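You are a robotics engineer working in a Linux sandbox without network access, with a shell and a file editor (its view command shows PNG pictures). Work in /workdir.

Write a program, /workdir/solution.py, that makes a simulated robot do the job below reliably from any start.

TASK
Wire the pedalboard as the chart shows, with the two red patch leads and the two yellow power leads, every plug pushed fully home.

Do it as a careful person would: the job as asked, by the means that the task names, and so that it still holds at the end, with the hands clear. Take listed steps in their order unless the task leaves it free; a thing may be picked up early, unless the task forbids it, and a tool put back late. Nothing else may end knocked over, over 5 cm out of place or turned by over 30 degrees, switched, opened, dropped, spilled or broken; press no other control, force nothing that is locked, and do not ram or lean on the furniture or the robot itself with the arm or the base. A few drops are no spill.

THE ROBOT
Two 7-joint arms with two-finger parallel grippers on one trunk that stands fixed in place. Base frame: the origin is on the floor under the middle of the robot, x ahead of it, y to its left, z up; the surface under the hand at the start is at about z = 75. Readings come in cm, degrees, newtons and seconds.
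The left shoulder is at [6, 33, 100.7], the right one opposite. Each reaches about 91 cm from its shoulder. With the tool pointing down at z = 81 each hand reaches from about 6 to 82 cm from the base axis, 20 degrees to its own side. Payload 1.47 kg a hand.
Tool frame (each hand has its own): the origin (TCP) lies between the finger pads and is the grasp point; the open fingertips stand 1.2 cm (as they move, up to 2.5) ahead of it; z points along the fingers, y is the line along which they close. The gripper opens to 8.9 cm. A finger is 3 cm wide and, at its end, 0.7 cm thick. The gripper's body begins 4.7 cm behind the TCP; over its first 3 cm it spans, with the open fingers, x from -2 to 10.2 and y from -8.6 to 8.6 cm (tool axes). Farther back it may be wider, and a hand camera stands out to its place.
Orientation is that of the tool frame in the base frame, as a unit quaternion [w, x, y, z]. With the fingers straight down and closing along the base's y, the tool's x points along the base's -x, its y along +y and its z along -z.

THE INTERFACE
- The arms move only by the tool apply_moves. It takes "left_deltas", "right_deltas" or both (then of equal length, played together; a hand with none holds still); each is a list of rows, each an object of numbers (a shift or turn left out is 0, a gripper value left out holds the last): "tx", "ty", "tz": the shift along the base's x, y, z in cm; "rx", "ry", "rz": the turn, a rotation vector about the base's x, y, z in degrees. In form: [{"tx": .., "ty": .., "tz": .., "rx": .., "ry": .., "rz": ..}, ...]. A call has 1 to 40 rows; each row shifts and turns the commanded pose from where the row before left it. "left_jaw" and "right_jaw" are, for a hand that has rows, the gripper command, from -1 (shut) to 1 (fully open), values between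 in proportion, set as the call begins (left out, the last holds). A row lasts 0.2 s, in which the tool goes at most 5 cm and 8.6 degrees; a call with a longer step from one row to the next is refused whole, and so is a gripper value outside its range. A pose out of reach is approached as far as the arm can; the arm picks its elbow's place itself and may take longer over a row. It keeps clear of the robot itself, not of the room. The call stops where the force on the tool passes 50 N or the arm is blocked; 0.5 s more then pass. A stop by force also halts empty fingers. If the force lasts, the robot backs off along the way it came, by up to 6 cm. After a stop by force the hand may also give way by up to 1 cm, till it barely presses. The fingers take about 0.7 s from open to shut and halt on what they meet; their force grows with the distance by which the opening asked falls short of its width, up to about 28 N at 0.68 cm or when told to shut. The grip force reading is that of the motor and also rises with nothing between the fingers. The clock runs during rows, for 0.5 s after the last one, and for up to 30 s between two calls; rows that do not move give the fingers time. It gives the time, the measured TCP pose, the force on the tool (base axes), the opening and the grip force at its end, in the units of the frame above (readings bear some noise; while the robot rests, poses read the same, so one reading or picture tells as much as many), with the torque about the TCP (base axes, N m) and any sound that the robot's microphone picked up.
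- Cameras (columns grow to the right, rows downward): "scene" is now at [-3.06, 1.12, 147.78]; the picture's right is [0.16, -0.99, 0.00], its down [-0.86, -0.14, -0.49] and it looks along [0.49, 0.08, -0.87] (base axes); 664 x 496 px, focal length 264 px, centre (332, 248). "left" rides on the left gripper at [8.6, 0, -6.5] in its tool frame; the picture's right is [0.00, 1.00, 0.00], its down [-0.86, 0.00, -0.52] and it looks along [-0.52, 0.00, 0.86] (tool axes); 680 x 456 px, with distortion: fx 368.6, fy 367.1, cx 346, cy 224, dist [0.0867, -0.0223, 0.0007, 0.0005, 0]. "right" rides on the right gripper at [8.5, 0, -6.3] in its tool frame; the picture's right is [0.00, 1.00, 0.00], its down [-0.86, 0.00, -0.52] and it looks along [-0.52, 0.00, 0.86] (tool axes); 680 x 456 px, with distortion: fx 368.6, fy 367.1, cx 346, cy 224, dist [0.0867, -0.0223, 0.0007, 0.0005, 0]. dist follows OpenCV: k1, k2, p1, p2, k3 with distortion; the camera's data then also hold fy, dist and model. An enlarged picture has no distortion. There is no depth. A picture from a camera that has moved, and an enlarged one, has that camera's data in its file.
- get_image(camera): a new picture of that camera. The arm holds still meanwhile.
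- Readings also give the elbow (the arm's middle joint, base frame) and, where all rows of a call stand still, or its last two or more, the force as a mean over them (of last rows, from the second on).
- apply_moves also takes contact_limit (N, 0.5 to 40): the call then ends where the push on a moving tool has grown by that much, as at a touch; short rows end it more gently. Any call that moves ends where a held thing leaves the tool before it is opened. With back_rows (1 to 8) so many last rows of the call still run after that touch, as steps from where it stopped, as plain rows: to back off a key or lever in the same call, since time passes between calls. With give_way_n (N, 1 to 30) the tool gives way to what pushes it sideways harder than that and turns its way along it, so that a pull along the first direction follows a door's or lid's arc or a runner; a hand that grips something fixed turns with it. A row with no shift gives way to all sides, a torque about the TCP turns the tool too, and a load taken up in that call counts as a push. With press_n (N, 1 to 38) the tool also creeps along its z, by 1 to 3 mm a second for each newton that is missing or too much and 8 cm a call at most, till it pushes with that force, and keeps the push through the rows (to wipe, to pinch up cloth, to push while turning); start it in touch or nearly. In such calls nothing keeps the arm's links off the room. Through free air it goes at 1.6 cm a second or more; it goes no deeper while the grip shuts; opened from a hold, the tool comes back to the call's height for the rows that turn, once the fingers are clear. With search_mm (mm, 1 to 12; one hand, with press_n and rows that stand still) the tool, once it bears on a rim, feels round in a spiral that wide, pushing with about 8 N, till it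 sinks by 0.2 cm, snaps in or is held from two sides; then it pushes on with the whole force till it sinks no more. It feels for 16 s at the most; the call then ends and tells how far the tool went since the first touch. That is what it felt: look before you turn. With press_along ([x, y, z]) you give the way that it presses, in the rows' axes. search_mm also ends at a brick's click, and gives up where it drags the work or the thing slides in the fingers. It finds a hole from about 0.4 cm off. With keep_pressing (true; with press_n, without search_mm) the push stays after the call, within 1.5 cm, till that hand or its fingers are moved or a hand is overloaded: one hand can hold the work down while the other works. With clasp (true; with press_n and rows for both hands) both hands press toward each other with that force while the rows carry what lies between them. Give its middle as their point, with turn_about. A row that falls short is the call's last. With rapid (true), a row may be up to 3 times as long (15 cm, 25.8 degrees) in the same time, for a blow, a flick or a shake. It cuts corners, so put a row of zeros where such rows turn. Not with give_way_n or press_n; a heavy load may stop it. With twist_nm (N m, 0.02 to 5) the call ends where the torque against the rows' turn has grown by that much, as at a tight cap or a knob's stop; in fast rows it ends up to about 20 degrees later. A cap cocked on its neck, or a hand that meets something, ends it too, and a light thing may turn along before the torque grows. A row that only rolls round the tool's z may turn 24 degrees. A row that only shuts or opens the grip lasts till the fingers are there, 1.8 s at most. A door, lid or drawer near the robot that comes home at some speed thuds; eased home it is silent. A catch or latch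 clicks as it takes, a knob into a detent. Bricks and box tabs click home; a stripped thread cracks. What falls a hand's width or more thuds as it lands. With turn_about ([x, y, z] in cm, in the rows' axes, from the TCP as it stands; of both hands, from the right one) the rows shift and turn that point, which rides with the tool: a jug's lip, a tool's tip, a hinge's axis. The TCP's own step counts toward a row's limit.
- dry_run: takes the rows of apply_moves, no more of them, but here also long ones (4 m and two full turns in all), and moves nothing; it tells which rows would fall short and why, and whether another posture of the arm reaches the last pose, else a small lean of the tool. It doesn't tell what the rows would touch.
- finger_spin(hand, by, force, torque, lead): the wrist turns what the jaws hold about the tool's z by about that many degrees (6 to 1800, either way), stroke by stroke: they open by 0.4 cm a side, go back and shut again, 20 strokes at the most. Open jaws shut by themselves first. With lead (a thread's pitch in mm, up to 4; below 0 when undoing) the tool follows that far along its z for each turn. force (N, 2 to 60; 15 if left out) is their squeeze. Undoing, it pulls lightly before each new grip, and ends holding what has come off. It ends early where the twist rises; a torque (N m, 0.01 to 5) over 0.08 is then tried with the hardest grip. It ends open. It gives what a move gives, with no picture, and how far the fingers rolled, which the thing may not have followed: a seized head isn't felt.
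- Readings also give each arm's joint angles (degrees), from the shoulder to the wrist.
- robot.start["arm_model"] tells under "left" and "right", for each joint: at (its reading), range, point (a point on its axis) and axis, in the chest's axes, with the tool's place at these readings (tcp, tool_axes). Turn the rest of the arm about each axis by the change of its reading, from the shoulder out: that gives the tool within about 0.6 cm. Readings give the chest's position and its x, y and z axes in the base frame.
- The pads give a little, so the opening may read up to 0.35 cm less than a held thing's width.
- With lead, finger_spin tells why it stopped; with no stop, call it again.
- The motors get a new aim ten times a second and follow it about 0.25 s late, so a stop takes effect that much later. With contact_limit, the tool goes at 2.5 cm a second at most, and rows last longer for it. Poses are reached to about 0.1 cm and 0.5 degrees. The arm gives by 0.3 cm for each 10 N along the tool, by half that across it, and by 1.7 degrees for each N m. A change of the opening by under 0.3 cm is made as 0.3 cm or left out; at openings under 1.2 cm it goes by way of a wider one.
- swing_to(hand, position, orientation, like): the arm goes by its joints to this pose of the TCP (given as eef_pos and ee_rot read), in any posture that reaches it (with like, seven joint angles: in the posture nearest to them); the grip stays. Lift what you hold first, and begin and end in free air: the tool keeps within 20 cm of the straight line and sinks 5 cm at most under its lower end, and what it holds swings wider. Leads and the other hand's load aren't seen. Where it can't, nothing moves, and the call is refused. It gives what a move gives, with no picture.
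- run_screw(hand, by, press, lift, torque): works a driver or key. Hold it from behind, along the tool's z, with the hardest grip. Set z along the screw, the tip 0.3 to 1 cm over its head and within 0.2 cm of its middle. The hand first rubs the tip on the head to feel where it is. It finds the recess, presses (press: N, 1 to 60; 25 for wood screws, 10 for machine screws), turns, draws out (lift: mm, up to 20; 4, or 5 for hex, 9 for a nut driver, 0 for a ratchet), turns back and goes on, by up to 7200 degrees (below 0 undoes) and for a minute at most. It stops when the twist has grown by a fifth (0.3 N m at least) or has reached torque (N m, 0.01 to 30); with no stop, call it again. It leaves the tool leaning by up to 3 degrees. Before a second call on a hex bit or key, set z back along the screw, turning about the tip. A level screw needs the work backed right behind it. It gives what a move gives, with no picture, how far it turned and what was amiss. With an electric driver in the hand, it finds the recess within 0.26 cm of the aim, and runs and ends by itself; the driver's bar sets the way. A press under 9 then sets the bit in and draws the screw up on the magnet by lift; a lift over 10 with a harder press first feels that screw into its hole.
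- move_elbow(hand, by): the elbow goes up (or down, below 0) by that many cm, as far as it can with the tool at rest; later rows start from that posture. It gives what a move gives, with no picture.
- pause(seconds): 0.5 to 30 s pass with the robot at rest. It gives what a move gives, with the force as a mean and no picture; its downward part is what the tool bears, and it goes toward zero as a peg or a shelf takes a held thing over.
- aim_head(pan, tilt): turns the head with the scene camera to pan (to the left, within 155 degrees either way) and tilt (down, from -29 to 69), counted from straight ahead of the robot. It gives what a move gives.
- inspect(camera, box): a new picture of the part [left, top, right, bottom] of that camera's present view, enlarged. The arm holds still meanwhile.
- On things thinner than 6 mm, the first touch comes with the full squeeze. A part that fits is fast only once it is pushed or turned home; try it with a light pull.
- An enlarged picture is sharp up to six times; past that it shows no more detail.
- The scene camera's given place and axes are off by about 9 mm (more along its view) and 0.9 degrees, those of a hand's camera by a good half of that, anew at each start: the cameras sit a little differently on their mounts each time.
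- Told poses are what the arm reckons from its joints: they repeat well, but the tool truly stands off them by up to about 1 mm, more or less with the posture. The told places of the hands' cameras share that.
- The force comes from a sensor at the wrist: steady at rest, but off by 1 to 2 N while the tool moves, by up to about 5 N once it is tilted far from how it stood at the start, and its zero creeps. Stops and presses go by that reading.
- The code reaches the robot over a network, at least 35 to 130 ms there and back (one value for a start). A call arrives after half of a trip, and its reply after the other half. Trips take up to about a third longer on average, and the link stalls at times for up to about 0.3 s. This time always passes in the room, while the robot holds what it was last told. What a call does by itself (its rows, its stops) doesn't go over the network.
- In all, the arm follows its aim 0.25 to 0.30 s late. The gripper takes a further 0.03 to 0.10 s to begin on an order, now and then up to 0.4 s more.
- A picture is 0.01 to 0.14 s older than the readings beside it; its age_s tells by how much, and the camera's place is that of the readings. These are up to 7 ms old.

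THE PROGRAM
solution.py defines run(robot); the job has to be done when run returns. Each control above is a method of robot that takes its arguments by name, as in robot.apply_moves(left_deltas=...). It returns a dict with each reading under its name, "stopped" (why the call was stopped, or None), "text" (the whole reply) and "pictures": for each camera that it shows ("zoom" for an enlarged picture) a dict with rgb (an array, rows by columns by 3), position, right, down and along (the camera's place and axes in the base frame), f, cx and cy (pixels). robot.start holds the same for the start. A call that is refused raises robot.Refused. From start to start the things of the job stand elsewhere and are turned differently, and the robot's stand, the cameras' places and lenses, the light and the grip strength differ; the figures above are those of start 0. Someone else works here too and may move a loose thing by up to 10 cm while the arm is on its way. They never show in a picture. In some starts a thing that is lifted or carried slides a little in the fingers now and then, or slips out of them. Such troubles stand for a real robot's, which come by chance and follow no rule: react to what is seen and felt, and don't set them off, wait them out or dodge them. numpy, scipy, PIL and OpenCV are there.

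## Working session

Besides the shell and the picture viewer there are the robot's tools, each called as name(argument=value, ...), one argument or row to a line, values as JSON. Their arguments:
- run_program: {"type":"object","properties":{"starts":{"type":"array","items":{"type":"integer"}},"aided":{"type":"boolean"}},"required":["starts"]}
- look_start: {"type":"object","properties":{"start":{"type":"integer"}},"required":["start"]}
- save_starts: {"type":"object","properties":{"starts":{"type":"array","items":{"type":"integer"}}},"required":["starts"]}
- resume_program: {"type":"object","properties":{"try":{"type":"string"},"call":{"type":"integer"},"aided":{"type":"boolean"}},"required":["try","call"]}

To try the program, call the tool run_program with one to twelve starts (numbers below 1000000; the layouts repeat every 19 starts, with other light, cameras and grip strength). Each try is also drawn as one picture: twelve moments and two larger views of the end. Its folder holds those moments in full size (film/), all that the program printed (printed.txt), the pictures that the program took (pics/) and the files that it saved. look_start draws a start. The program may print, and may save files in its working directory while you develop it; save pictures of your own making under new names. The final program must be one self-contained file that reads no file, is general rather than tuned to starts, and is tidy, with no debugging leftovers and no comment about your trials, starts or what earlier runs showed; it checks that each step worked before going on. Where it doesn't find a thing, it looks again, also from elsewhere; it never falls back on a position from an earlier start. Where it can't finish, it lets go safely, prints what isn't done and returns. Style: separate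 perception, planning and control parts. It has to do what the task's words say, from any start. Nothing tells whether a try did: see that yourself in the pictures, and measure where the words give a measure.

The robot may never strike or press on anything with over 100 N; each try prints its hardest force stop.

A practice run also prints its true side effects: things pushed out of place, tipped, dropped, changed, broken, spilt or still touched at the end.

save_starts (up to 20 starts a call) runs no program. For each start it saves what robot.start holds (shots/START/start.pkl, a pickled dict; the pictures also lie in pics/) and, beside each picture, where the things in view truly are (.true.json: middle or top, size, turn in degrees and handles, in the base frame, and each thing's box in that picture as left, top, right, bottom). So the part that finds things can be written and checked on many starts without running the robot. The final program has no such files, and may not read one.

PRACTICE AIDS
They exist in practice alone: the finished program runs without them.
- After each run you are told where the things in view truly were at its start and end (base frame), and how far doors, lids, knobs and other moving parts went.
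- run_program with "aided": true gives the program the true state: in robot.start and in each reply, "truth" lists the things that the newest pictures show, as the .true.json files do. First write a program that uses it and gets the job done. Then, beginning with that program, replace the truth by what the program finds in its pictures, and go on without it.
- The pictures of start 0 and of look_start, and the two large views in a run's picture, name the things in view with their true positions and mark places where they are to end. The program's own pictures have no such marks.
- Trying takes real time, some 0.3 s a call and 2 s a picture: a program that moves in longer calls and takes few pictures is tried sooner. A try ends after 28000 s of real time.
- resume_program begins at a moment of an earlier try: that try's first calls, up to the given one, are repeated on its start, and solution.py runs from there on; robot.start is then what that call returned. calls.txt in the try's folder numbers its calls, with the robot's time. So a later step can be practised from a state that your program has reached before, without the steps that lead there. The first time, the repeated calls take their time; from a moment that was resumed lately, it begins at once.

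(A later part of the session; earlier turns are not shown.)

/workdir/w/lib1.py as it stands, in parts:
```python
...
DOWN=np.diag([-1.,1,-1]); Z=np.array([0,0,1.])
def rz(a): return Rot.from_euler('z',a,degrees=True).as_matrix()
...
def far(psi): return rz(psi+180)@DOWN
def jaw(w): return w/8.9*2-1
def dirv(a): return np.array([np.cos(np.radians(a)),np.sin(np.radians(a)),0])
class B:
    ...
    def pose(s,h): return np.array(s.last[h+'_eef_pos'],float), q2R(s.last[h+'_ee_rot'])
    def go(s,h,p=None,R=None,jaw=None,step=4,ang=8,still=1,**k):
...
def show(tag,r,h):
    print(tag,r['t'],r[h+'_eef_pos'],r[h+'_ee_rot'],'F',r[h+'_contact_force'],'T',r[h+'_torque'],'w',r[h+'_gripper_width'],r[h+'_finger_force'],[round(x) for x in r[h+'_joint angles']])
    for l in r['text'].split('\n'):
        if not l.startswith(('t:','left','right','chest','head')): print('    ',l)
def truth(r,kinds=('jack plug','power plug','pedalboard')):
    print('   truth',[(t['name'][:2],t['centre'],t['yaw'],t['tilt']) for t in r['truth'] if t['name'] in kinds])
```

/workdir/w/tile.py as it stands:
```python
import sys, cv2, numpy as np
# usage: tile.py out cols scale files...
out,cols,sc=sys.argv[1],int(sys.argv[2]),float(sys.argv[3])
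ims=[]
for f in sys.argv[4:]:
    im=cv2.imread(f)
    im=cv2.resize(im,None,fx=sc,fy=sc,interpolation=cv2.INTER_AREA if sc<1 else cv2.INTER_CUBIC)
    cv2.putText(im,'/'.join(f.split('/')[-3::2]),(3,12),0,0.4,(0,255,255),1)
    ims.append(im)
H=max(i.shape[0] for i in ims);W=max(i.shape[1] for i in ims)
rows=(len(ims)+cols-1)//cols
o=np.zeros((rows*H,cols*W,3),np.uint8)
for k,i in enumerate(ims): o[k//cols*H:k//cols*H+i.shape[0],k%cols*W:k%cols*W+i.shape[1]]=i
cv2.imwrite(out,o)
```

View /workdir/w/t.png

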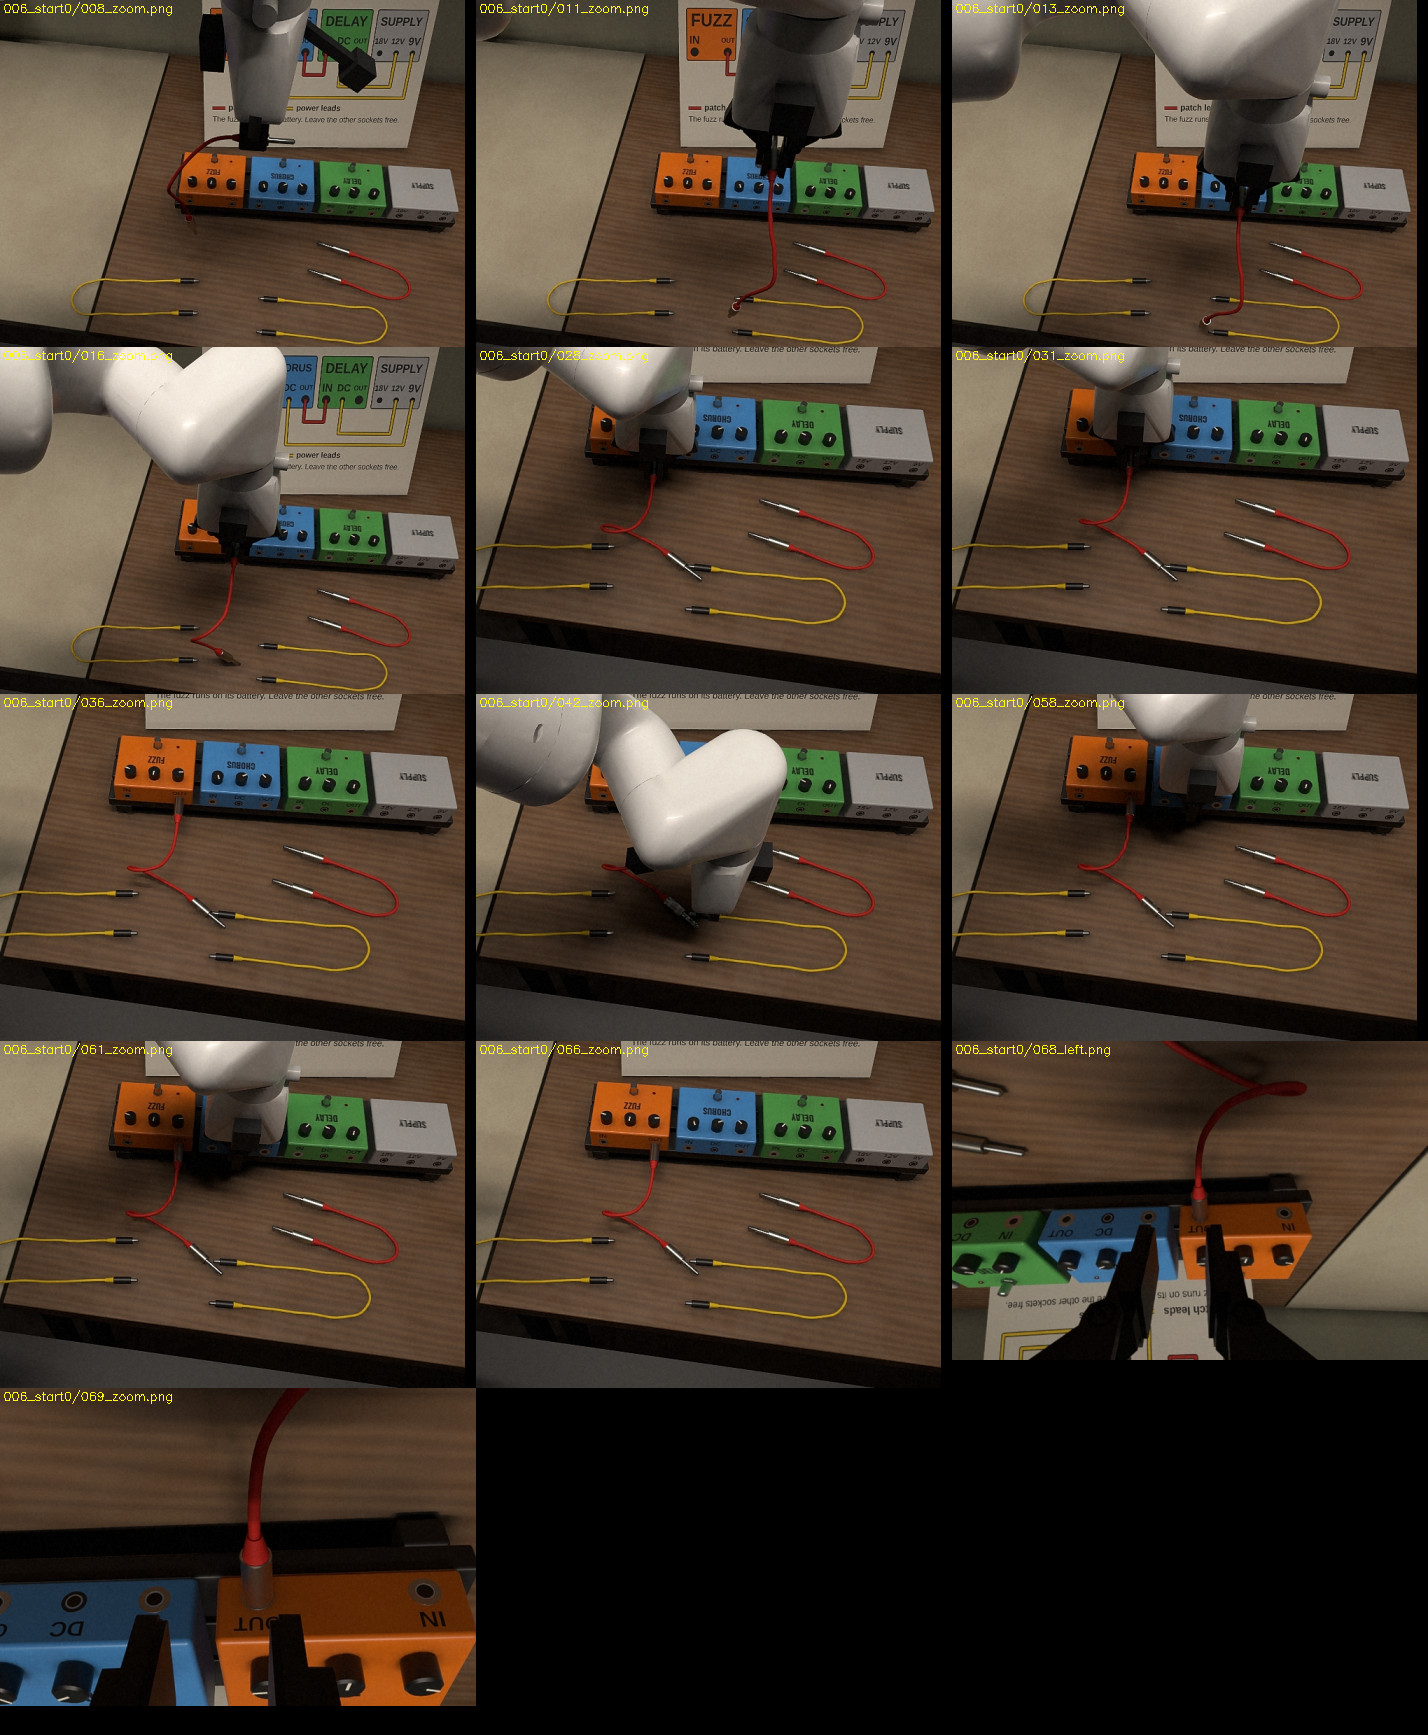

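```bash
cd /workdir; cat w/lib1.py > solution.py; cat >> solution.py <<'E'
def run(robot):
    b=B(robot);h='left'
    BX=dirv(3.6);BY=dirv(93.6);C=np.array([52,-8,80.4])
    def sock(y): return C-6.1*BX+y*BY
    def look(): truth(robot.inspect(camera='scene',box=[250,170,470,330]))
    def pick(c,psi,back,w):
        g=np.array([c[0],c[1],0])-back*dirv(psi)
        r=b.go(h,g+[0,0,max(82,b.cmd[h][0][2])],far(psi),jaw=jaw(w+1.4))
        r=b.go(h,g+[0,0,77.62],step=1.5,still=2)
        r=b.go(h,jaw=-1,still=4);show('shut',r,h)
        r=b.go(h,g+[0,0,86],step=2,still=1)
        robot.inspect(camera=h,box=[246,140,446,400])
        return g
    def brief(r,s):
        p=np.array(r[h+'_eef_pos'])-s;F=np.array(r[h+'_contact_force'])
        print('%.2f cmd %.2f lat %.2f z %.2f'%(p@BX,(b.cmd[h][0]-s)@BX,p@BY,p[2]),np.array([F@BX,F@BY,F[2]]),r[h+'_torque'],[l for l in r['text'].split('\n') if 'heard' in l],r['stopped'] or '')
    def insert(v,reach,zoff,st):
        s=sock(v); off=Z*zoff
        r=b.go(h,s-BX*(reach+1)+Z*5,far(3.6),step=2)
        r=b.go(h,s-BX*(reach+.3)+off,step=1,still=2);show('pre',r,h)
        for i in range(40):
            r=b.go(h,b.cmd[h][0]+BX*st,still=0);brief(r,s)
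            if r[h+'_contact_force'][0]<-22:break
        look()
        for i in range(30):
            r=b.go(h,b.cmd[h][0]-BX*st*0.7,still=0);brief(r,s)
            if (s-b.cmd[h][0])@BX>2.8:break
        look()
        r=b.go(h,s-BX*1.2+off,step=0.2,contact_limit=20);brief(r,s)
        look()
        r=b.go(h,jaw=jaw(2.4),still=3);show('open',r,h)
        r=b.go(h,b.cmd[h][0]+Z*10,step=2)
        r=b.go(h,[30,30,100],far(0));look()
    b.go('right',[35,-45,105],DOWN)
    g=pick([25.2,11.7],-82,0.5,1.0)
    insert(6.2,2.8,2.1,0.07)
    g=pick([35.4,-11.8],77,1.2,1.4)
    insert(-2.4,4.8,1.9,0.12)
    s=sock(-16.7)
    b.go(h,s-BX*3+Z*8,far(3.6),jaw=-1)
    b.go(h,s-BX*2+Z*1.5,far(3.6))
    for i in range(14):
        r=b.go(h,b.cmd[h][0]+BX*0.12,still=0);brief(r,s)
        if r[h+'_contact_force'][0]<-35:break
    b.go(h,s-BX*3+Z*1.5);b.go(h,s-BX*3+Z*15)
    look()
E
```

```text
(no output)
```

run_program(
  starts=[0],
  aided=true,
)

```text
start 0: the program ran to its end; ended at 181 s after 189 calls; force stops 0; side effects: none; picture: runs/007_start0/film.png
truly, at the start (base frame, cm): red patch lead middle [37.6, 11.5, 75.4]; jack plug middle [41.1, 2.5, 75.7], turned -177.0 degrees; jack plug middle [35.1, 2.1, 75.7], turned -177.0 degrees; red patch lead middle [36.2, -21.4, 75.4]; jack plug middle [35.4, -11.8, 75.7], turned -13.0 degrees; jack plug middle [41.3, -13.1, 75.7], turned -13.0 degrees; yellow power lead middle [26.6, 23.4, 75.2]; power plug middle [31.1, 12.5, 75.5], turned -172.0 degrees; power plug middle [25.2, 11.7, 75.5], turned -172.0 degrees; yellow power lead middle [27.3, -14.0, 75.2]; power plug middle [23.8, -2.7, 75.5], turned 3.0 degrees; power plug middle [29.8, -2.4, 75.5], turned 3.0 degrees; pedalboard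 middle [52.0, -8.0, 79.7], turned -86.0 degrees; purple key switch middle [40.7, -47.8, 76.5], turned -180.0 degrees; orange key switch middle [49.1, -47.8, 76.5], turned -90.0 degrees; wiring chart middle [74.3, -5.1, 88.3], turned -82.0 degrees
truly, at the end (base frame, cm): red patch lead middle [37.6, 11.5, 75.4]; jack plug middle [41.1, 2.5, 75.7], turned -177.0 degrees; jack plug middle [35.1, 2.1, 75.7], turned -178.0 degrees; red patch lead middle [36.3, -13.5, 77.9]; jack plug middle [45.6, -10.8, 80.4], turned -86.0 degrees; jack plug middle [44.8, -12.9, 75.7], turned -65.0 degrees; yellow power lead middle [29.5, -3.3, 76.7]; power plug middle [32.6, 6.9, 75.5], turned -61.0 degrees; power plug middle [44.3, -2.3, 80.3], turned -86.0 degrees; yellow power lead middle [27.4, -14.0, 75.2]; power plug middle [24.3, -2.8, 75.5], turned -1.0 degrees; power plug middle [29.8, -2.4, 75.5], turned 3.0 degrees; pedalboard middle [52.2, -8.0, 79.7], turned -86.0 degrees; purple key switch middle [40.7, -47.8, 76.5], turned -180.0 degrees; orange key switch middle [49.1, -47.8, 76.5], turned -90.0 degrees; blue key switch middle [44.9, -52.2, 76.5], turned 0.0 degrees
'po', [44.2, -2.3, 80.3], -86.0, 92), ('po', [24.3, -2.8, 75.5], -1.0, 90), ('po', [29.8, -2.4, 75.5], 3.0, 90), ('pe', [52.1, -8.0, 79.7], -86.0, 0)]
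-1.75 cmd -1.20 lat -0.04 z 1.95 [-11.82   9.66   3.7 ] [0.23, 0.11, 0.28] [] 
   truth [('ja', [41.1, 2.5, 75.7], -177.0, 90), ('ja', [35.1, 2.1, 75.7], -178.0, 90), ('ja', [45.5, -10.8, 80.4], -86.0, 90), ('ja', [44.8, -12.9, 75.7], -65.0, 90), ('po', [32.6, 6.9, 75.5], -61.0, 90), ('po', [44.2, -2.3, 80.3], -86.0, 92), ('po', [24.3, -2.8, 75.5], -1.0, 90), ('po', [29.8, -2.4, 75.5], 3.0, 90), ('pe', [52.1, -8.0, 79.7], -86.0, 0)]
open 157.1 [44.31, -10.92, 82.35] [-0.006, 0.999, 0.035, -0.006] F [0.0, -0.3, -0.3] T [0.04, 0.01, -0.01] w 2.39 0.1 [22, 36, 32, 97, -22, 54, 67]
   truth [('ja', [41.1, 2.5, 75.7], -177.0, 90), ('ja', [35.1, 2.1, 75.7], -178.0, 90), ('ja', [45.6, -10.8, 80.4], -86.0, 90), ('ja', [44.8, -12.9, 75.7], -65.0, 90), ('po', [32.6, 6.9, 75.5], -61.0, 90), ('po', [44.3, -2.3, 80.3], -86.0, 92), ('po', [24.3, -2.8, 75.5], -1.0, 90), ('po', [29.8, -2.4, 75.5], 3.0, 90)]
-1.77 cmd -1.88 lat -0.27 z 1.65 [-0.12 -0.29 -0.4 ] [0.04, -0.01, 0.0] [] 
-1.71 cmd -1.76 lat -0.25 z 1.63 [-0.11 -0.09 -0.4 ] [0.01, -0.01, 0.0] [] 
-1.59 cmd -1.64 lat -0.25 z 1.63 [-0.12 -0.29 -0.1 ] [0.05, -0.01, 0.0] [] 
-1.46 cmd -1.52 lat -0.25 z 1.62 [-0.22 -0.29 -0.2 ] [0.03, -0.02, -0.01] [] 
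-1.37 cmd -1.40 lat -0.24 z 1.65 [-0.33 -0.48 -0.2 ] [0.07, -0.03, 0.0] [] 
-1.37 cmd -1.28 lat -0.25 z 1.63 [-3.92  1.45  0.2 ] [0.02, -0.07, 0.03] [] 
-1.37 cmd -1.16 lat -0.28 z 1.62 [-5.38  2.04  0.7 ] [0.03, -0.08, 0.04] [] 
-1.36 cmd -1.04 lat -0.32 z 1.59 [-6.57  2.32  0.9 ] [0.04, -0.1, 0.05] [] 
-1.36 cmd -0.92 lat -0.38 z 1.57 [-7.73  2.89  1.3 ] [0.0, -0.1, 0.05] [] 
-1.36 cmd -0.80 lat -0.38 z 1.57 [-9.51  1.8   0.2 ] [-0.01, -0.12, 0.03] [] 
-1.36 cmd -0.68 lat -0.38 z 1.57 [-11.51   3.43   1.2 ] [0.0, -0.15, 0.06] [] 
-1.31 cmd -0.56 lat -0.49 z 1.59 [-13.28   5.44   2.3 ] [-0.03, -0.16, 0.09] [] 
-1.27 cmd -0.44 lat -0.51 z 1.61 [-14.06   4.19   2.  ] [0.02, -0.18, 0.09] [] 
-1.26 cmd -0.32 lat -0.49 z 1.60 [-14.13   3.19   2.6 ] [-0.02, -0.18, 0.07] [] 
   truth [('ja', [41.1, 2.5, 75.7], -177.0, 90), ('ja', [35.1, 2.1, 75.7], -178.0, 90), ('ja', [45.6, -10.8, 80.4], -86.0, 90), ('ja', [44.8, -12.9, 75.7], -65.0, 90), ('po', [32.6, 6.9, 75.5], -61.0, 90), ('po', [44.3, -2.3, 80.3], -86.0, 92), ('po', [24.3, -2.8, 75.5], -1.0, 90), ('po', [29.8, -2.4, 75.5], 3.0, 90), ('pe', [52.2, -8.0, 79.7], -86.0, 0)]
```

```bash
cd /workdir; R=$(ls -d runs/*|tail -1); cat $R/printed.txt; python3 w/tile.py w/t.png 3 0.7 $(ls $R/pics/*.png | tail -n +4 | sed -n '1p;5p;6p;7p;10p;11p')
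```

```text
shut 12.0 [25.2, 12.2, 77.65] [0.001, 0.755, -0.655, 0.001] F [-0.1, -0.1, 0.0] T [0.01, -0.02, 0.0] w 1.01 28.4 [47, -11, 0, 167, 0, 24, -35]
pre 18.8 [42.42, -2.45, 82.53] [-0.001, 0.999, 0.033, 0.001] F [-0.1, -0.1, -0.4] T [0.02, -0.02, 0.0] w 1.01 28.4 [42, 18, 3, 119, -2, 43, 49]
-2.99 cmd -3.03 lat -0.07 z 2.12 [-0.21 -0.19 -0.2 ] [0.04, -0.02, 0.0] [] 
-3.01 cmd -2.96 lat -0.08 z 2.12 [-0.03 -0.4  -0.2 ] [0.07, 0.0, 0.0] [] 
-2.89 cmd -2.89 lat -0.08 z 2.13 [-0.21 -0.09 -0.3 ] [0.03, -0.02, 0.0] [] 
-2.77 cmd -2.82 lat -0.15 z 2.13 [ 0.09 -0.21 -0.4 ] [0.03, 0.03, 0.0] [] 
-2.79 cmd -2.75 lat -0.14 z 2.10 [-0.1   0.01 -0.4 ] [-0.01, -0.02, 0.0] [] 
-2.68 cmd -2.68 lat -0.14 z 2.10 [-0.2   0.01 -0.3 ] [0.0, -0.02, 0.01] [] 
-2.75 cmd -2.61 lat -0.02 z 2.11 [-4.22  3.07  2.9 ] [0.09, 0.06, 0.09] [] 
-2.75 cmd -2.54 lat -0.02 z 2.11 [-3.64  2.63  1.9 ] [0.09, 0.05, 0.08] [] 
-2.75 cmd -2.47 lat -0.02 z 2.11 [-4.37  2.28  2.  ] [0.1, 0.06, 0.07] [] 
-2.73 cmd -2.40 lat -0.03 z 2.11 [-6.45  4.11  3.3 ] [0.11, 0.06, 0.11] [] 
-2.71 cmd -2.33 lat -0.04 z 2.11 [-8.32  4.73  3.9 ] [0.12, 0.08, 0.13] [] 
-2.71 cmd -2.26 lat -0.04 z 2.11 [-8.12  4.72  4.  ] [0.11, 0.11, 0.13] [] 
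-2.69 cmd -2.19 lat -0.05 z 2.11 [-10.     5.04   4.6 ] [0.14, 0.08, 0.14] [] 
-2.49 cmd -2.12 lat 0.00 z 2.12 [-7.68  3.79  1.8 ] [0.06, -0.03, 0.09] [] 
-2.49 cmd -2.05 lat 0.01 z 2.11 [-8.62  4.75  4.  ] [0.11, 0.07, 0.13] [] 
-2.48 cmd -1.98 lat 0.00 z 2.12 [-10.39   5.26   4.9 ] [0.11, 0.08, 0.14] [] 
-2.47 cmd -1.91 lat 0.01 z 2.12 [-12.07   5.57   5.7 ] [0.14, 0.08, 0.15] [] 
-2.47 cmd -1.84 lat 0.00 z 2.12 [-11.98   5.46   5.4 ] [0.15, 0.08, 0.15] [] 
-2.45 cmd -1.77 lat -0.00 z 2.12 [-13.56   5.86   6.4 ] [0.15, 0.11, 0.16] [] 
-2.45 cmd -1.70 lat -0.00 z 2.11 [-13.37   5.65   6.3 ] [0.17, 0.14, 0.15] [] 
-2.23 cmd -1.63 lat 0.01 z 2.11 [-11.3    5.12   5.3 ] [0.14, 0.1, 0.13] [] 
-2.21 cmd -1.56 lat -0.01 z 2.11 [-11.69   5.34   5.8 ] [0.16, 0.12, 0.14] [] 
-1.80 cmd -1.49 lat -0.01 z 2.12 [-7.66  5.59  4.1 ] [0.14, 0.07, 0.13] ['heard: snap'] 
-1.80 cmd -1.42 lat -0.01 z 2.12 [-8.98  5.37  4.8 ] [0.11, 0.08, 0.12] [] 
-1.80 cmd -1.35 lat -0.01 z 2.12 [-9.09  5.18  4.8 ] [0.14, 0.07, 0.12] [] 
-1.79 cmd -1.28 lat -0.02 z 2.13 [-11.57   7.24   6.5 ] [0.18, 0.11, 0.16] [] 
-1.79 cmd -1.21 lat -0.02 z 2.13 [-12.85   7.62   6.3 ] [0.17, 0.13, 0.16] [] 
-1.78 cmd -1.14 lat -0.02 z 2.13 [-13.14   7.74   6.7 ] [0.16, 0.11, 0.16] [] 
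-1.78 cmd -1.07 lat -0.02 z 2.13 [-14.63   7.93   7.2 ] [0.18, 0.13, 0.16] [] 
-1.77 cmd -1.00 lat -0.02 z 2.13 [-15.92   8.22   7.8 ] [0.17, 0.18, 0.17] [] 
-1.77 cmd -0.93 lat -0.02 z 2.12 [-15.82   8.11   7.7 ] [0.18, 0.17, 0.17] [] 
-1.76 cmd -0.86 lat -0.02 z 2.10 [-17.31   8.3    7.7 ] [0.18, 0.18, 0.17] [] 
-1.75 cmd -0.79 lat -0.03 z 2.10 [-18.23   8.06   7.  ] [0.16, 0.24, 0.17] [] 
-1.75 cmd -0.72 lat -0.03 z 2.10 [-18.22   8.16   7.1 ] [0.16, 0.24, 0.17] [] 
-1.76 cmd -0.65 lat -0.01 z 2.08 [-19.51   8.34   7.4 ] [0.18, 0.28, 0.18] [] 
-1.74 cmd -0.58 lat -0.02 z 2.05 [-19.92   9.87   7.5 ] [0.2, 0.29, 0.21] [] 
-1.65 cmd -0.51 lat -0.03 z 1.95 [-21.09  10.34   7.6 ] [0.19, 0.32, 0.22] [] 
-1.64 cmd -0.44 lat -0.03 z 1.94 [-21.39  10.36   7.3 ] [0.17, 0.36, 0.21] [] 
-1.59 cmd -0.37 lat -0.04 z 1.91 [-21.99  10.4    7.  ] [0.19, 0.39, 0.21] [] 
   truth [('ja', [41.1, 2.5, 75.7], -177.0, 90), ('ja', [35.1, 2.1, 75.7], -178.0, 90), ('ja', [35.4, -11.8, 75.7], -13.0, 90), ('ja', [41.3, -13.1, 75.7], -13.0, 90), ('po', [32.6, 6.9, 75.5], -61.0, 90), ('po', [44.2, -2.3, 80.3], -86.0, 94), ('po', [24.3, -2.8, 75.5], -1.0, 90), ('po', [29.8, -2.4, 75.5], 3.0, 90), ('pe', [52.0, -8.0, 79.7], -86.0, 0)]
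-1.58 cmd -0.42 lat -0.03 z 1.90 [-21.69  10.38   7.3 ] [0.2, 0.34, 0.21] [] 
-1.58 cmd -0.47 lat -0.03 z 1.90 [-19.81   9.96   6.7 ] [0.16, 0.34, 0.2] [] 
-1.58 cmd -0.52 lat -0.03 z 1.90 [-19.93   9.77   6.8 ] [0.18, 0.31, 0.19] [] 
-1.58 cmd -0.57 lat -0.02 z 1.89 [-16.61   6.76   3.4 ] [0.14, 0.31, 0.14] [] 
-1.58 cmd -0.61 lat -0.02 z 1.90 [-16.49   7.05   3.6 ] [0.1, 0.31, 0.14] [] 
-1.59 cmd -0.66 lat -0.02 z 1.89 [-14.84   6.24   2.7 ] [0.1, 0.28, 0.13] [] 
-1.59 cmd -0.71 lat -0.02 z 1.89 [-14.63   6.33   2.7 ] [0.1, 0.3, 0.12] [] 
-1.59 cmd -0.76 lat -0.02 z 1.89 [-13.35   5.95   1.9 ] [0.09, 0.24, 0.11] [] 
-1.59 cmd -0.81 lat -0.02 z 1.89 [-13.24   6.14   1.9 ] [0.06, 0.25, 0.11] [] 
-1.59 cmd -0.86 lat -0.02 z 1.89 [-11.76   5.75   1.5 ] [0.07, 0.23, 0.11] [] 
-1.59 cmd -0.91 lat -0.02 z 1.89 [-11.38   5.53   1.3 ] [0.09, 0.29, 0.11] [] 
-1.60 cmd -0.96 lat -0.01 z 1.88 [-10.19   5.25   0.9 ] [0.09, 0.22, 0.1] [] 
-1.60 cmd -1.01 lat -0.01 z 1.88 [-10.28   5.36   0.9 ] [0.07, 0.21, 0.1] [] 
-1.60 cmd -1.06 lat -0.01 z 1.88 [-8.59  5.15  0.  ] [0.05, 0.22, 0.09] [] 
-1.60 cmd -1.10 lat -0.01 z 1.88 [-8.71  4.96  0.2 ] [0.08, 0.21, 0.09] [] 
-1.61 cmd -1.15 lat -0.01 z 1.88 [-6.92  4.64 -0.5 ] [0.06, 0.21, 0.09] [] 
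-1.61 cmd -1.20 lat -0.01 z 1.88 [-7.12  4.66 -0.3 ] [0.08, 0.2, 0.09] [] 
-1.62 cmd -1.25 lat -0.00 z 1.88 [-4.85  2.51 -2.  ] [0.06, 0.17, 0.05] [] 
-1.62 cmd -1.30 lat -0.00 z 1.88 [-4.54  2.69 -2.3 ] [0.03, 0.21, 0.05] [] 
-1.62 cmd -1.35 lat -0.00 z 1.88 [-3.07  2.2  -2.7 ] [0.0, 0.15, 0.04] [] 
-1.62 cmd -1.40 lat -0.00 z 1.88 [-2.86  2.38 -2.6 ] [-0.01, 0.17, 0.04] [] 
-1.63 cmd -1.45 lat -0.00 z 1.87 [-1.68  1.91 -4.1 ] [0.05, 0.13, 0.04] [] 
-1.63 cmd -1.50 lat -0.00 z 1.87 [-1.68  1.91 -4.1 ] [0.05, 0.14, 0.03] [] 
-1.63 cmd -1.55 lat -0.00 z 1.87 [-0.25  2.42 -5.4 ] [0.06, 0.13, 0.04] [] 
-1.63 cmd -1.59 lat -0.00 z 1.87 [-0.04  2.61 -5.6 ] [0.02, 0.14, 0.05] [] 
-1.63 cmd -1.64 lat -0.00 z 1.87 [-0.33  2.73 -5.5 ] [0.02, 0.11, 0.05] [] 
-1.64 cmd -1.69 lat -0.00 z 1.87 [ 1.45  2.31 -6.4 ] [0.01, 0.09, 0.04] [] 
-1.64 cmd -1.74 lat -0.00 z 1.87 [ 1.52  1.91 -6.2 ] [0.05, 0.11, 0.04] [] 
-1.64 cmd -1.79 lat -0.00 z 1.87 [ 3.31  1.7  -6.8 ] [0.02, 0.08, 0.03] [] 
-1.64 cmd -1.84 lat -0.00 z 1.87 [ 3.09  1.41 -7.  ] [0.05, 0.05, 0.03] [] 
   truth [('ja', [41.1, 2.5, 75.7], -177.0, 90), ('ja', [35.1, 2.1, 75.7], -178.0, 90), ('ja', [35.4, -11.8, 75.7], -13.0, 90), ('ja', [41.3, -13.1, 75.7], -13.0, 90), ('po', [32.6, 6.9, 75.5], -61.0, 90), ('po', [44.2, -2.3, 80.2], -86.0, 95), ('po', [24.3, -2.8, 75.5], -1.0, 90), ('po', [29.8, -2.4, 75.5], 3.0, 90), ('pe', [52.0, -8.0, 79.7], -86.0, 0)]
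-1.63 cmd -1.20 lat -0.00 z 1.89 [-7.03  4.45 -2.9 ] [0.08, 0.19, 0.09] [] 
   truth [('ja', [41.1, 2.5, 75.7], -177.0, 90), ('ja', [35.1, 2.1, 75.7], -178.0, 90), ('ja', [35.4, -11.8, 75.7], -13.0, 90), ('ja', [41.3, -13.1, 75.7], -13.0, 90), ('po', [32.6, 6.9, 75.5], -61.0, 90), ('po', [44.2, -2.3, 80.3], -86.0, 95), ('po', [24.3, -2.8, 75.5], -1.0, 90), ('po', [29.8, -2.4, 75.5], 3.0, 90), ('pe', [52.0, -8.0, 79.7], -86.0, 0)]
open 77.3 [43.9, -2.3, 82.29] [-0.004, 0.999, 0.034, -0.005] F [-0.1, -0.2, 0.0] T [0.01, -0.01, 0.0] w 2.36 0.0 [40, 20, 3, 116, -1, 45, 48]
   truth [('ja', [41.1, 2.5, 75.7], -177.0, 90), ('ja', [35.1, 2.1, 75.7], -178.0, 90), ('ja', [35.4, -11.8, 75.7], -13.0, 90), ('ja', [41.3, -13.1, 75.7], -13.0, 90), ('po', [32.6, 6.9, 75.5], -61.0, 90), ('po', [44.2, -2.3, 80.3], -86.0, 93), ('po', [24.3, -2.8, 75.5], -1.0, 90), ('po', [29.8, -2.4, 75.5], 3.0, 90)]
shut 90.7 [35.21, -13.12, 77.68] [0.001, 0.784, 0.621, -0.001] F [0.1, -0.1, 0.1] T [0.0, 0.01, 0.0] w 1.37 27.9 [37, 32, 22, 110, -18, 42, 146]
pre 97.2 [40.93, -11.34, 82.37] [0.0, 0.999, 0.032, 0.0] F [-0.2, -0.2, -0.3] T [0.04, -0.02, 0.0] w 1.37 28.1 [22, 32, 34, 104, -23, 51, 70]
-5.02 cmd -4.98 lat -0.20 z 1.99 [-0.21 -0.19 -0.4 ] [0.03, -0.03, 0.0] [] 
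-4.93 cmd -4.86 lat -0.19 z 1.99 [-0.02 -0.3  -0.2 ] [0.05, 0.0, 0.0] [] 
-4.82 cmd -4.74 lat -0.14 z 1.95 [-1.47  0.49 -0.3 ] [0.06, 0.0, 0.04] [] 
-4.77 cmd -4.62 lat -0.09 z 2.00 [-3.35  2.42  0.5 ] [0.08, -0.03, 0.12] [] 
-4.77 cmd -4.50 lat -0.13 z 1.98 [-4.9   3.31  1.1 ] [0.08, -0.01, 0.16] [] 
-4.75 cmd -4.38 lat -0.11 z 1.96 [-6.08  3.69  1.3 ] [0.12, 0.03, 0.18] [] 
-4.19 cmd -4.26 lat -0.03 z 2.00 [-0.3   1.62 -1.1 ] [-0.03, -0.02, 0.02] [] 
-4.14 cmd -4.14 lat -0.05 z 1.97 [-1.15  3.98  0.3 ] [0.13, -0.01, 0.18] [] 
-4.00 cmd -4.02 lat -0.03 z 1.97 [-1.04  2.57  0.1 ] [0.1, -0.01, 0.14] [] 
-3.99 cmd -3.90 lat -0.04 z 1.97 [-2.42  4.56  1.2 ] [0.16, -0.01, 0.22] [] 
-3.91 cmd -3.78 lat -0.04 z 1.97 [-4.06  5.57  1.9 ] [0.16, 0.01, 0.25] [] 
-3.87 cmd -3.66 lat -0.02 z 1.98 [-4.06  3.96  1.  ] [0.14, 0.05, 0.2] [] 
-3.77 cmd -3.54 lat -0.04 z 2.00 [-6.24  6.    2.2 ] [0.19, -0.01, 0.27] [] 
-3.74 cmd -3.42 lat -0.05 z 2.00 [-6.8   6.54  2.6 ] [0.18, 0.01, 0.28] [] 
-3.71 cmd -3.30 lat -0.07 z 2.00 [-7.81  6.5   2.9 ] [0.23, 0.03, 0.29] [] 
-3.27 cmd -3.18 lat -0.05 z 1.98 [-3.78  5.15  1.7 ] [0.12, -0.04, 0.21] [] 
-3.20 cmd -3.06 lat -0.04 z 1.98 [-3.67  3.84  1.4 ] [0.1, -0.01, 0.17] [] 
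-3.18 cmd -2.94 lat -0.05 z 1.98 [-5.14  5.83  2.4 ] [0.15, 0.0, 0.23] [] 
-3.14 cmd -2.82 lat -0.04 z 1.99 [-5.34  4.34  2.3 ] [0.13, 0.04, 0.2] [] 
-3.11 cmd -2.70 lat -0.06 z 1.99 [-7.61  6.49  3.4 ] [0.17, 0.01, 0.26] [] 
-3.06 cmd -2.58 lat -0.05 z 1.99 [-9.15  7.39  4.  ] [0.17, 0.02, 0.28] [] 
-3.03 cmd -2.46 lat -0.05 z 1.99 [-10.73   7.79   4.2 ] [0.17, 0.03, 0.28] [] 
-3.02 cmd -2.34 lat -0.03 z 1.96 [-12.2    8.38   4.5 ] [0.2, 0.06, 0.3] [] 
-2.99 cmd -2.22 lat -0.03 z 1.95 [-13.68   8.68   5.  ] [0.23, 0.09, 0.32] [] 
-2.94 cmd -2.10 lat -0.05 z 1.98 [-14.49   8.63   3.9 ] [0.19, 0.11, 0.31] [] 
-2.93 cmd -1.98 lat -0.05 z 1.97 [-15.14   9.47   5.4 ] [0.23, 0.17, 0.33] [] 
-2.91 cmd -1.86 lat -0.05 z 1.97 [-16.06   9.03   4.3 ] [0.23, 0.14, 0.33] [] 
-2.87 cmd -1.74 lat -0.04 z 1.96 [-17.44   9.51   4.8 ] [0.2, 0.21, 0.33] [] 
-2.85 cmd -1.62 lat -0.04 z 1.96 [-18.42   9.78   5.  ] [0.23, 0.26, 0.33] [] 
-2.21 cmd -1.50 lat -0.02 z 1.94 [-11.17   7.22   2.5 ] [0.14, 0.26, 0.18] [] 
-2.11 cmd -1.38 lat 0.00 z 1.93 [-11.53   7.84   2.9 ] [0.15, 0.24, 0.19] [] 
-1.91 cmd -1.26 lat -0.03 z 1.92 [-10.29   6.86   2.  ] [0.18, 0.19, 0.21] ['heard: snap'] 
-1.88 cmd -1.14 lat -0.03 z 1.93 [-11.74   7.65   2.9 ] [0.21, 0.18, 0.23] [] 
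-1.88 cmd -1.02 lat -0.03 z 1.93 [-13.3    8.35   3.6 ] [0.2, 0.19, 0.26] [] 
-1.88 cmd -0.90 lat -0.03 z 1.93 [-14.78   8.75   3.9 ] [0.22, 0.17, 0.27] [] 
-1.87 cmd -0.78 lat -0.03 z 1.93 [-17.44   9.51   4.9 ] [0.24, 0.19, 0.29] [] 
-1.86 cmd -0.66 lat -0.04 z 1.93 [-18.82   9.8    5.5 ] [0.27, 0.22, 0.31] [] 
-1.84 cmd -0.54 lat -0.03 z 1.94 [-19.89  10.37   5.8 ] [0.26, 0.28, 0.32] [] 
-1.81 cmd -0.42 lat -0.03 z 1.93 [-21.06  10.84   5.9 ] [0.25, 0.36, 0.33] [] 
-1.73 cmd -0.30 lat -0.04 z 1.91 [-21.95  11.1    6.  ] [0.24, 0.38, 0.34] [] 
   truth [('ja', [41.1, 2.5, 75.7], -177.0, 90), ('ja', [35.1, 2.1, 75.7], -178.0, 90), ('ja', [45.5, -10.8, 80.4], -86.0, 91), ('ja', [44.8, -12.9, 75.7], -65.0, 90), ('po', [32.6, 6.9, 75.5], -61.0, 90), ('po', [44.2, -2.3, 80.3], -86.0, 93), ('po', [24.3, -2.8, 75.5], -1.0, 90), ('po', [29.8, -2.4, 75.5], 3.0, 90), ('pe', [52.1, -8.0, 79.7], -86.0, 0)]
-1.73 cmd -0.38 lat -0.04 z 1.91 [-21.74  11.19   6.3 ] [0.25, 0.38, 0.33] [] 
-1.73 cmd -0.47 lat -0.03 z 1.91 [-20.07  10.68   5.8 ] [0.23, 0.39, 0.31] [] 
-1.73 cmd -0.55 lat -0.03 z 1.90 [-18.6   10.09   5.6 ] [0.22, 0.37, 0.29] [] 
-1.73 cmd -0.64 lat -0.03 z 1.90 [-16.84   9.48   4.9 ] [0.21, 0.39, 0.27] [] 
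-1.73 cmd -0.72 lat -0.03 z 1.90 [-15.67   8.9    4.5 ] [0.21, 0.34, 0.25] [] 
-1.73 cmd -0.80 lat -0.03 z 1.90 [-15.68   8.8    4.6 ] [0.21, 0.35, 0.25] [] 
-1.73 cmd -0.89 lat -0.03 z 1.89 [-14.11   8.3    4.1 ] [0.21, 0.36, 0.24] [] 
-1.73 cmd -0.97 lat -0.03 z 1.89 [-12.73   7.91   3.5 ] [0.2, 0.34, 0.2] [] 
-1.74 cmd -1.06 lat -0.03 z 1.89 [-11.53   7.84   3.2 ] [0.15, 0.3, 0.19] [] 
-1.74 cmd -1.14 lat -0.03 z 1.89 [-9.95  7.44  2.6 ] [0.14, 0.34, 0.19] [] 
-1.74 cmd -1.22 lat -0.03 z 1.89 [-10.26   7.26   2.6 ] [0.17, 0.29, 0.18] [] 
-1.74 cmd -1.31 lat -0.03 z 1.88 [-8.68  6.96  2.2 ] [0.15, 0.31, 0.16] [] 
-1.74 cmd -1.39 lat -0.03 z 1.88 [-7.41  6.48  1.6 ] [0.16, 0.3, 0.15] [] 
-1.74 cmd -1.48 lat -0.02 z 1.88 [-5.29  5.14 -0.6 ] [0.13, 0.31, 0.11] [] 
-1.75 cmd -1.56 lat -0.02 z 1.88 [-4.46  5.49  0.5 ] [0.13, 0.3, 0.11] [] 
-1.75 cmd -1.64 lat -0.02 z 1.88 [-4.46  5.49  0.5 ] [0.11, 0.29, 0.12] [] 
-1.75 cmd -1.73 lat -0.02 z 1.88 [-2.44  4.16 -1.7 ] [0.1, 0.28, 0.09] [] 
-1.75 cmd -1.81 lat -0.02 z 1.88 [-0.97  3.67 -2.2 ] [0.07, 0.27, 0.07] [] 
-1.76 cmd -1.90 lat -0.02 z 1.88 [ 0.48  2.88 -2.6 ] [0.08, 0.24, 0.06] [] 
-1.76 cmd -1.98 lat -0.02 z 1.88 [ 1.49  3.01 -1.6 ] [0.09, 0.23, 0.05] [] 
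-1.76 cmd -2.06 lat -0.02 z 1.88 [ 1.49  3.01 -1.6 ] [0.09, 0.22, 0.05] [] 
-1.77 cmd -2.15 lat -0.01 z 1.89 [ 3.21  1.6  -3.8 ] [0.09, 0.14, 0.02] [] 
-1.77 cmd -2.23 lat -0.01 z 1.89 [ 4.43  1.93 -2.4 ] [0.06, 0.16, 0.02] [] 
-1.78 cmd -2.32 lat -0.01 z 1.89 [ 5.81  1.54 -3.2 ] [0.05, 0.13, 0.0] [] 
-1.78 cmd -2.40 lat -0.01 z 1.89 [ 5.71  1.54 -3.2 ] [0.05, 0.09, 0.01] [] 
-1.78 cmd -2.48 lat -0.01 z 1.89 [ 7.27  0.95 -3.5 ] [0.06, 0.1, -0.01] [] 
-1.81 cmd -2.57 lat 0.01 z 1.88 [ 8.45  0.57 -4.  ] [0.07, 0.06, -0.02] [] 
-1.82 cmd -2.65 lat 0.01 z 1.89 [ 9.54  0.3  -4.4 ] [0.06, 0.0, -0.03] [] 
-1.89 cmd -2.74 lat -0.00 z 1.92 [ 9.74  0.39 -4.2 ] [0.08, 0.01, -0.01] [] 
-1.91 cmd -2.82 lat -0.00 z 1.92 [ 9.64  0.4  -4.3 ] [0.07, 0.01, -0.01] [] 
   truth [('ja', [41.1, 2.5, 75.7], -177.0, 90), ('ja', [35.1, 2.1, 75.7], -178.0, 90), ('ja', [45.4, -10.8, 80.4], -86.0, 91), ('ja', [44.8, -12.8, 75.7], -65.0, 90), ('po', [32.6, 6.9, 75.5], -61.0, 90), ('po', [44.2, -2.3, 80.3], -86.0, 92), ('po', [24.3, -2.8, 75.5], -1.0, 90), ('po', [29.8, -2.4, 75.5], 3.0, 90), ('pe', [52.1, -8.0, 79.7], -86.0, 0)]
-1.75 cmd -1.20 lat -0.04 z 1.95 [-11.82   9.66   3.7 ] [0.23, 0.11, 0.28] [] 
   truth [('ja', [41.1, 2.5, 75.7], -177.0, 90), ('ja', [35.1, 2.1, 75.7], -178.0, 90), ('ja', [45.5, -10.8, 80.4], -86.0, 90), ('ja', [44.8, -12.9, 75.7], -65.0, 90), ('po', [32.6, 6.9, 75.5], -61.0, 90), ('po', [44.2, -2.3, 80.3], -86.0, 92), ('po', [24.3, -2.8, 75.5], -1.0, 90), ('po', [29.8, -2.4, 75.5], 3.0, 90), ('pe', [52.1, -8.0, 79.7], -86.0, 0)]
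open 157.1 [44.31, -10.92, 82.35] [-0.006, 0.999, 0.035, -0.006] F [0.0, -0.3, -0.3] T [0.04, 0.01, -0.01] w 2.39 0.1 [22, 36, 32, 97, -22, 54, 67]
   truth [('ja', [41.1, 2.5, 75.7], -177.0, 90), ('ja', [35.1, 2.1, 75.7], -178.0, 90), ('ja', [45.6, -10.8, 80.4], -86.0, 90), ('ja', [44.8, -12.9, 75.7], -65.0, 90), ('po', [32.6, 6.9, 75.5], -61.0, 90), ('po', [44.3, -2.3, 80.3], -86.0, 92), ('po', [24.3, -2.8, 75.5], -1.0, 90), ('po', [29.8, -2.4, 75.5], 3.0, 90)]
-1.77 cmd -1.88 lat -0.27 z 1.65 [-0.12 -0.29 -0.4 ] [0.04, -0.01, 0.0] [] 
-1.71 cmd -1.76 lat -0.25 z 1.63 [-0.11 -0.09 -0.4 ] [0.01, -0.01, 0.0] [] 
-1.59 cmd -1.64 lat -0.25 z 1.63 [-0.12 -0.29 -0.1 ] [0.05, -0.01, 0.0] [] 
-1.46 cmd -1.52 lat -0.25 z 1.62 [-0.22 -0.29 -0.2 ] [0.03, -0.02, -0.01] [] 
-1.37 cmd -1.40 lat -0.24 z 1.65 [-0.33 -0.48 -0.2 ] [0.07, -0.03, 0.0] [] 
-1.37 cmd -1.28 lat -0.25 z 1.63 [-3.92  1.45  0.2 ] [0.02, -0.07, 0.03] [] 
-1.37 cmd -1.16 lat -0.28 z 1.62 [-5.38  2.04  0.7 ] [0.03, -0.08, 0.04] [] 
-1.36 cmd -1.04 lat -0.32 z 1.59 [-6.57  2.32  0.9 ] [0.04, -0.1, 0.05] [] 
-1.36 cmd -0.92 lat -0.38 z 1.57 [-7.73  2.89  1.3 ] [0.0, -0.1, 0.05] [] 
-1.36 cmd -0.80 lat -0.38 z 1.57 [-9.51  1.8   0.2 ] [-0.01, -0.12, 0.03] [] 
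-1.36 cmd -0.68 lat -0.38 z 1.57 [-11.51   3.43   1.2 ] [0.0, -0.15, 0.06] [] 
-1.31 cmd -0.56 lat -0.49 z 1.59 [-13.28   5.44   2.3 ] [-0.03, -0.16, 0.09] [] 
-1.27 cmd -0.44 lat -0.51 z 1.61 [-14.06   4.19   2.  ] [0.02, -0.18, 0.09] [] 
-1.26 cmd -0.32 lat -0.49 z 1.60 [-14.13   3.19   2.6 ] [-0.02, -0.18, 0.07] [] 
   truth [('ja', [41.1, 2.5, 75.7], -177.0, 90), ('ja', [35.1, 2.1, 75.7], -178.0, 90), ('ja', [45.6, -10.8, 80.4], -86.0, 90), ('ja', [44.8, -12.9, 75.7], -65.0, 90), ('po', [32.6, 6.9, 75.5], -61.0, 90), ('po', [44.3, -2.3, 80.3], -86.0, 92), ('po', [24.3, -2.8, 75.5], -1.0, 90), ('po', [29.8, -2.4, 75.5], 3.0, 90), ('pe', [52.2, -8.0, 79.7], -86.0, 0)]
```

View /workdir/w/t.png

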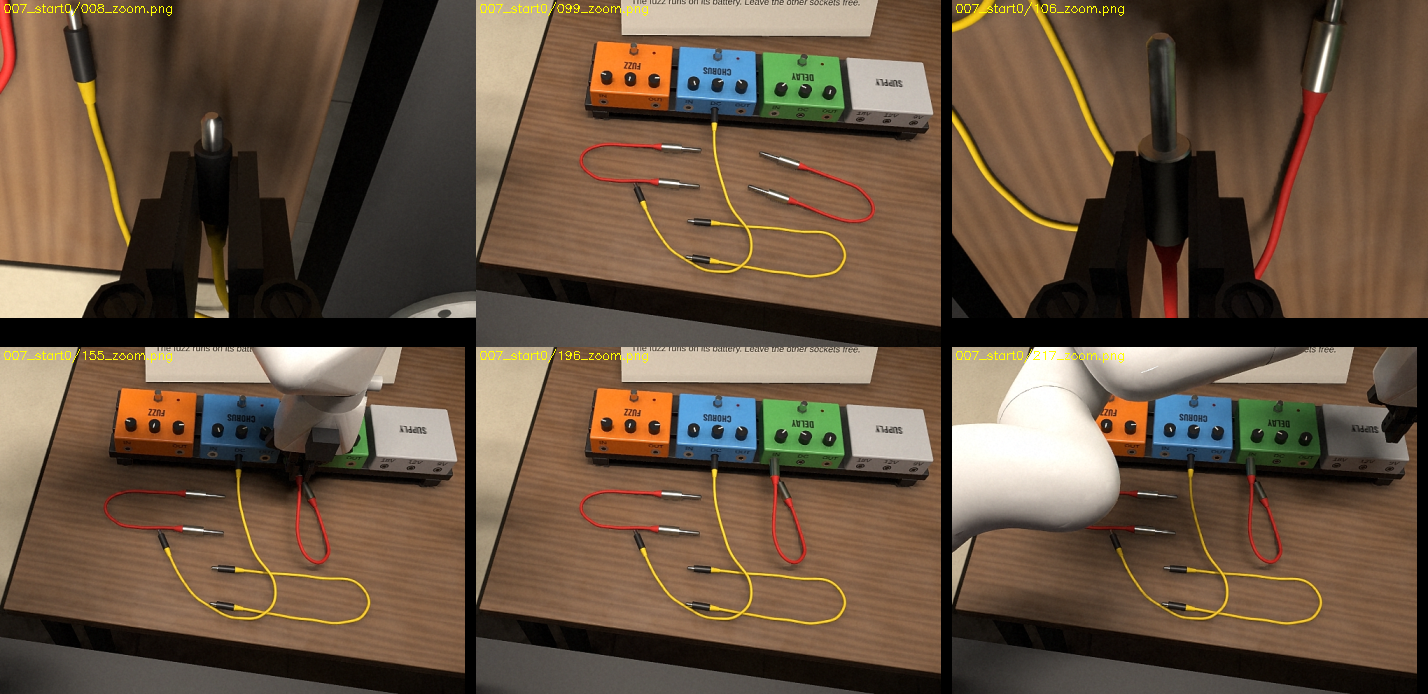

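```bash
cd /workdir; cat w/lib1.py > solution.py; cat >> solution.py <<'E'
def run(robot):
    b=B(robot)
    BX=dirv(3.6);BY=dirv(93.6);C=np.array([52,-8,80.4])
    def sock(y): return C-6.1*BX+y*BY
    def look(): truth(robot.inspect(camera='scene',box=[250,170,470,330]),('pedalboard',))
    def pick(h,c,psi,back,w):
        g=np.array([c[0],c[1],0])-back*dirv(psi)
        r=b.go(h,g+[0,0,max(82,b.cmd[h][0][2])],far(psi),jaw=jaw(w+1.4))
        r=b.go(h,g+[0,0,77.62],step=1.5,still=2)
        r=b.go(h,jaw=-1,still=4);show('shut',r,h)
        r=b.go(h,g+[0,0,86],step=2,still=1)
        return g
    def brief(h,r,s):
        p=np.array(r[h+'_eef_pos'])-s;F=np.array(r[h+'_contact_force']);c=b.cmd[h][0]-s
        print('%.2f %.2f %.2f cmd %.2f %.2f %.2f'%(p@BX,p@BY,p[2],c@BX,c@BY,c[2]),np.array([F@BX,F@BY,F[2]]),r[h+'_torque'],[l for l in r['text'].split('\n') if 'heard' in l],(r['stopped'] or '')[:40])
    def insert(h,v,reach,zoff,st,mode):
        s=sock(v); off=Z*zoff
        r=b.go(h,s-BX*(reach+1)+Z*5,far(3.6),step=2)
        r=b.go(h,s-BX*(reach+.3)+off,step=1,still=2);show('pre',r,h)
        F0=np.array(r[h+'_contact_force']);lat=0
        if mode=='own':
          for i in range(40):
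            r=b.go(h,b.cmd[h][0]+BX*st+lat,still=0);brief(h,r,s)
            F=np.array(r[h+'_contact_force'])-F0
            lat=(F-BX*(F@BX))*0.04
            if F@BX<-20 or 'snap' in r['text']:break
        else:
            r=b.go(h,b.cmd[h][0]+BX*4,step=0.1,give_way_n=1.5,contact_limit=16,still=0);brief(h,r,s);print(r['text'][-400:])
        look()
        r=b.go(h,b.pose(h)[0],still=1);brief(h,r,s)
        r=b.go(h,jaw=jaw(2.4),still=3);show('open',r,h)
        r=b.go(h,b.cmd[h][0]+Z*10,step=2)
        r=b.go(h,[35,45 if h=='left' else -45,100],far(0));look()
    b.go('left',[35,45,105],DOWN)
    b.go('right',[30,-10,100],rz(-45)@DOWN)
    g=pick('right',[23.8,-2.7],93,0.5,1.0)
    insert('right',-22.4,2.8,2.1,0.15,'own')
    g=pick('left',[35.1,2.1],-87,1.2,1.4)
    insert('left',14.8,4.8,1.9,0.25,'own')
    g=pick('left',[25.2,11.7],-82,0.5,1.0)
    insert('left',6.2,2.8,2.1,0.15,'give')
    truth(robot.get_image(camera='scene'))
E
```

```text
(no output)
```

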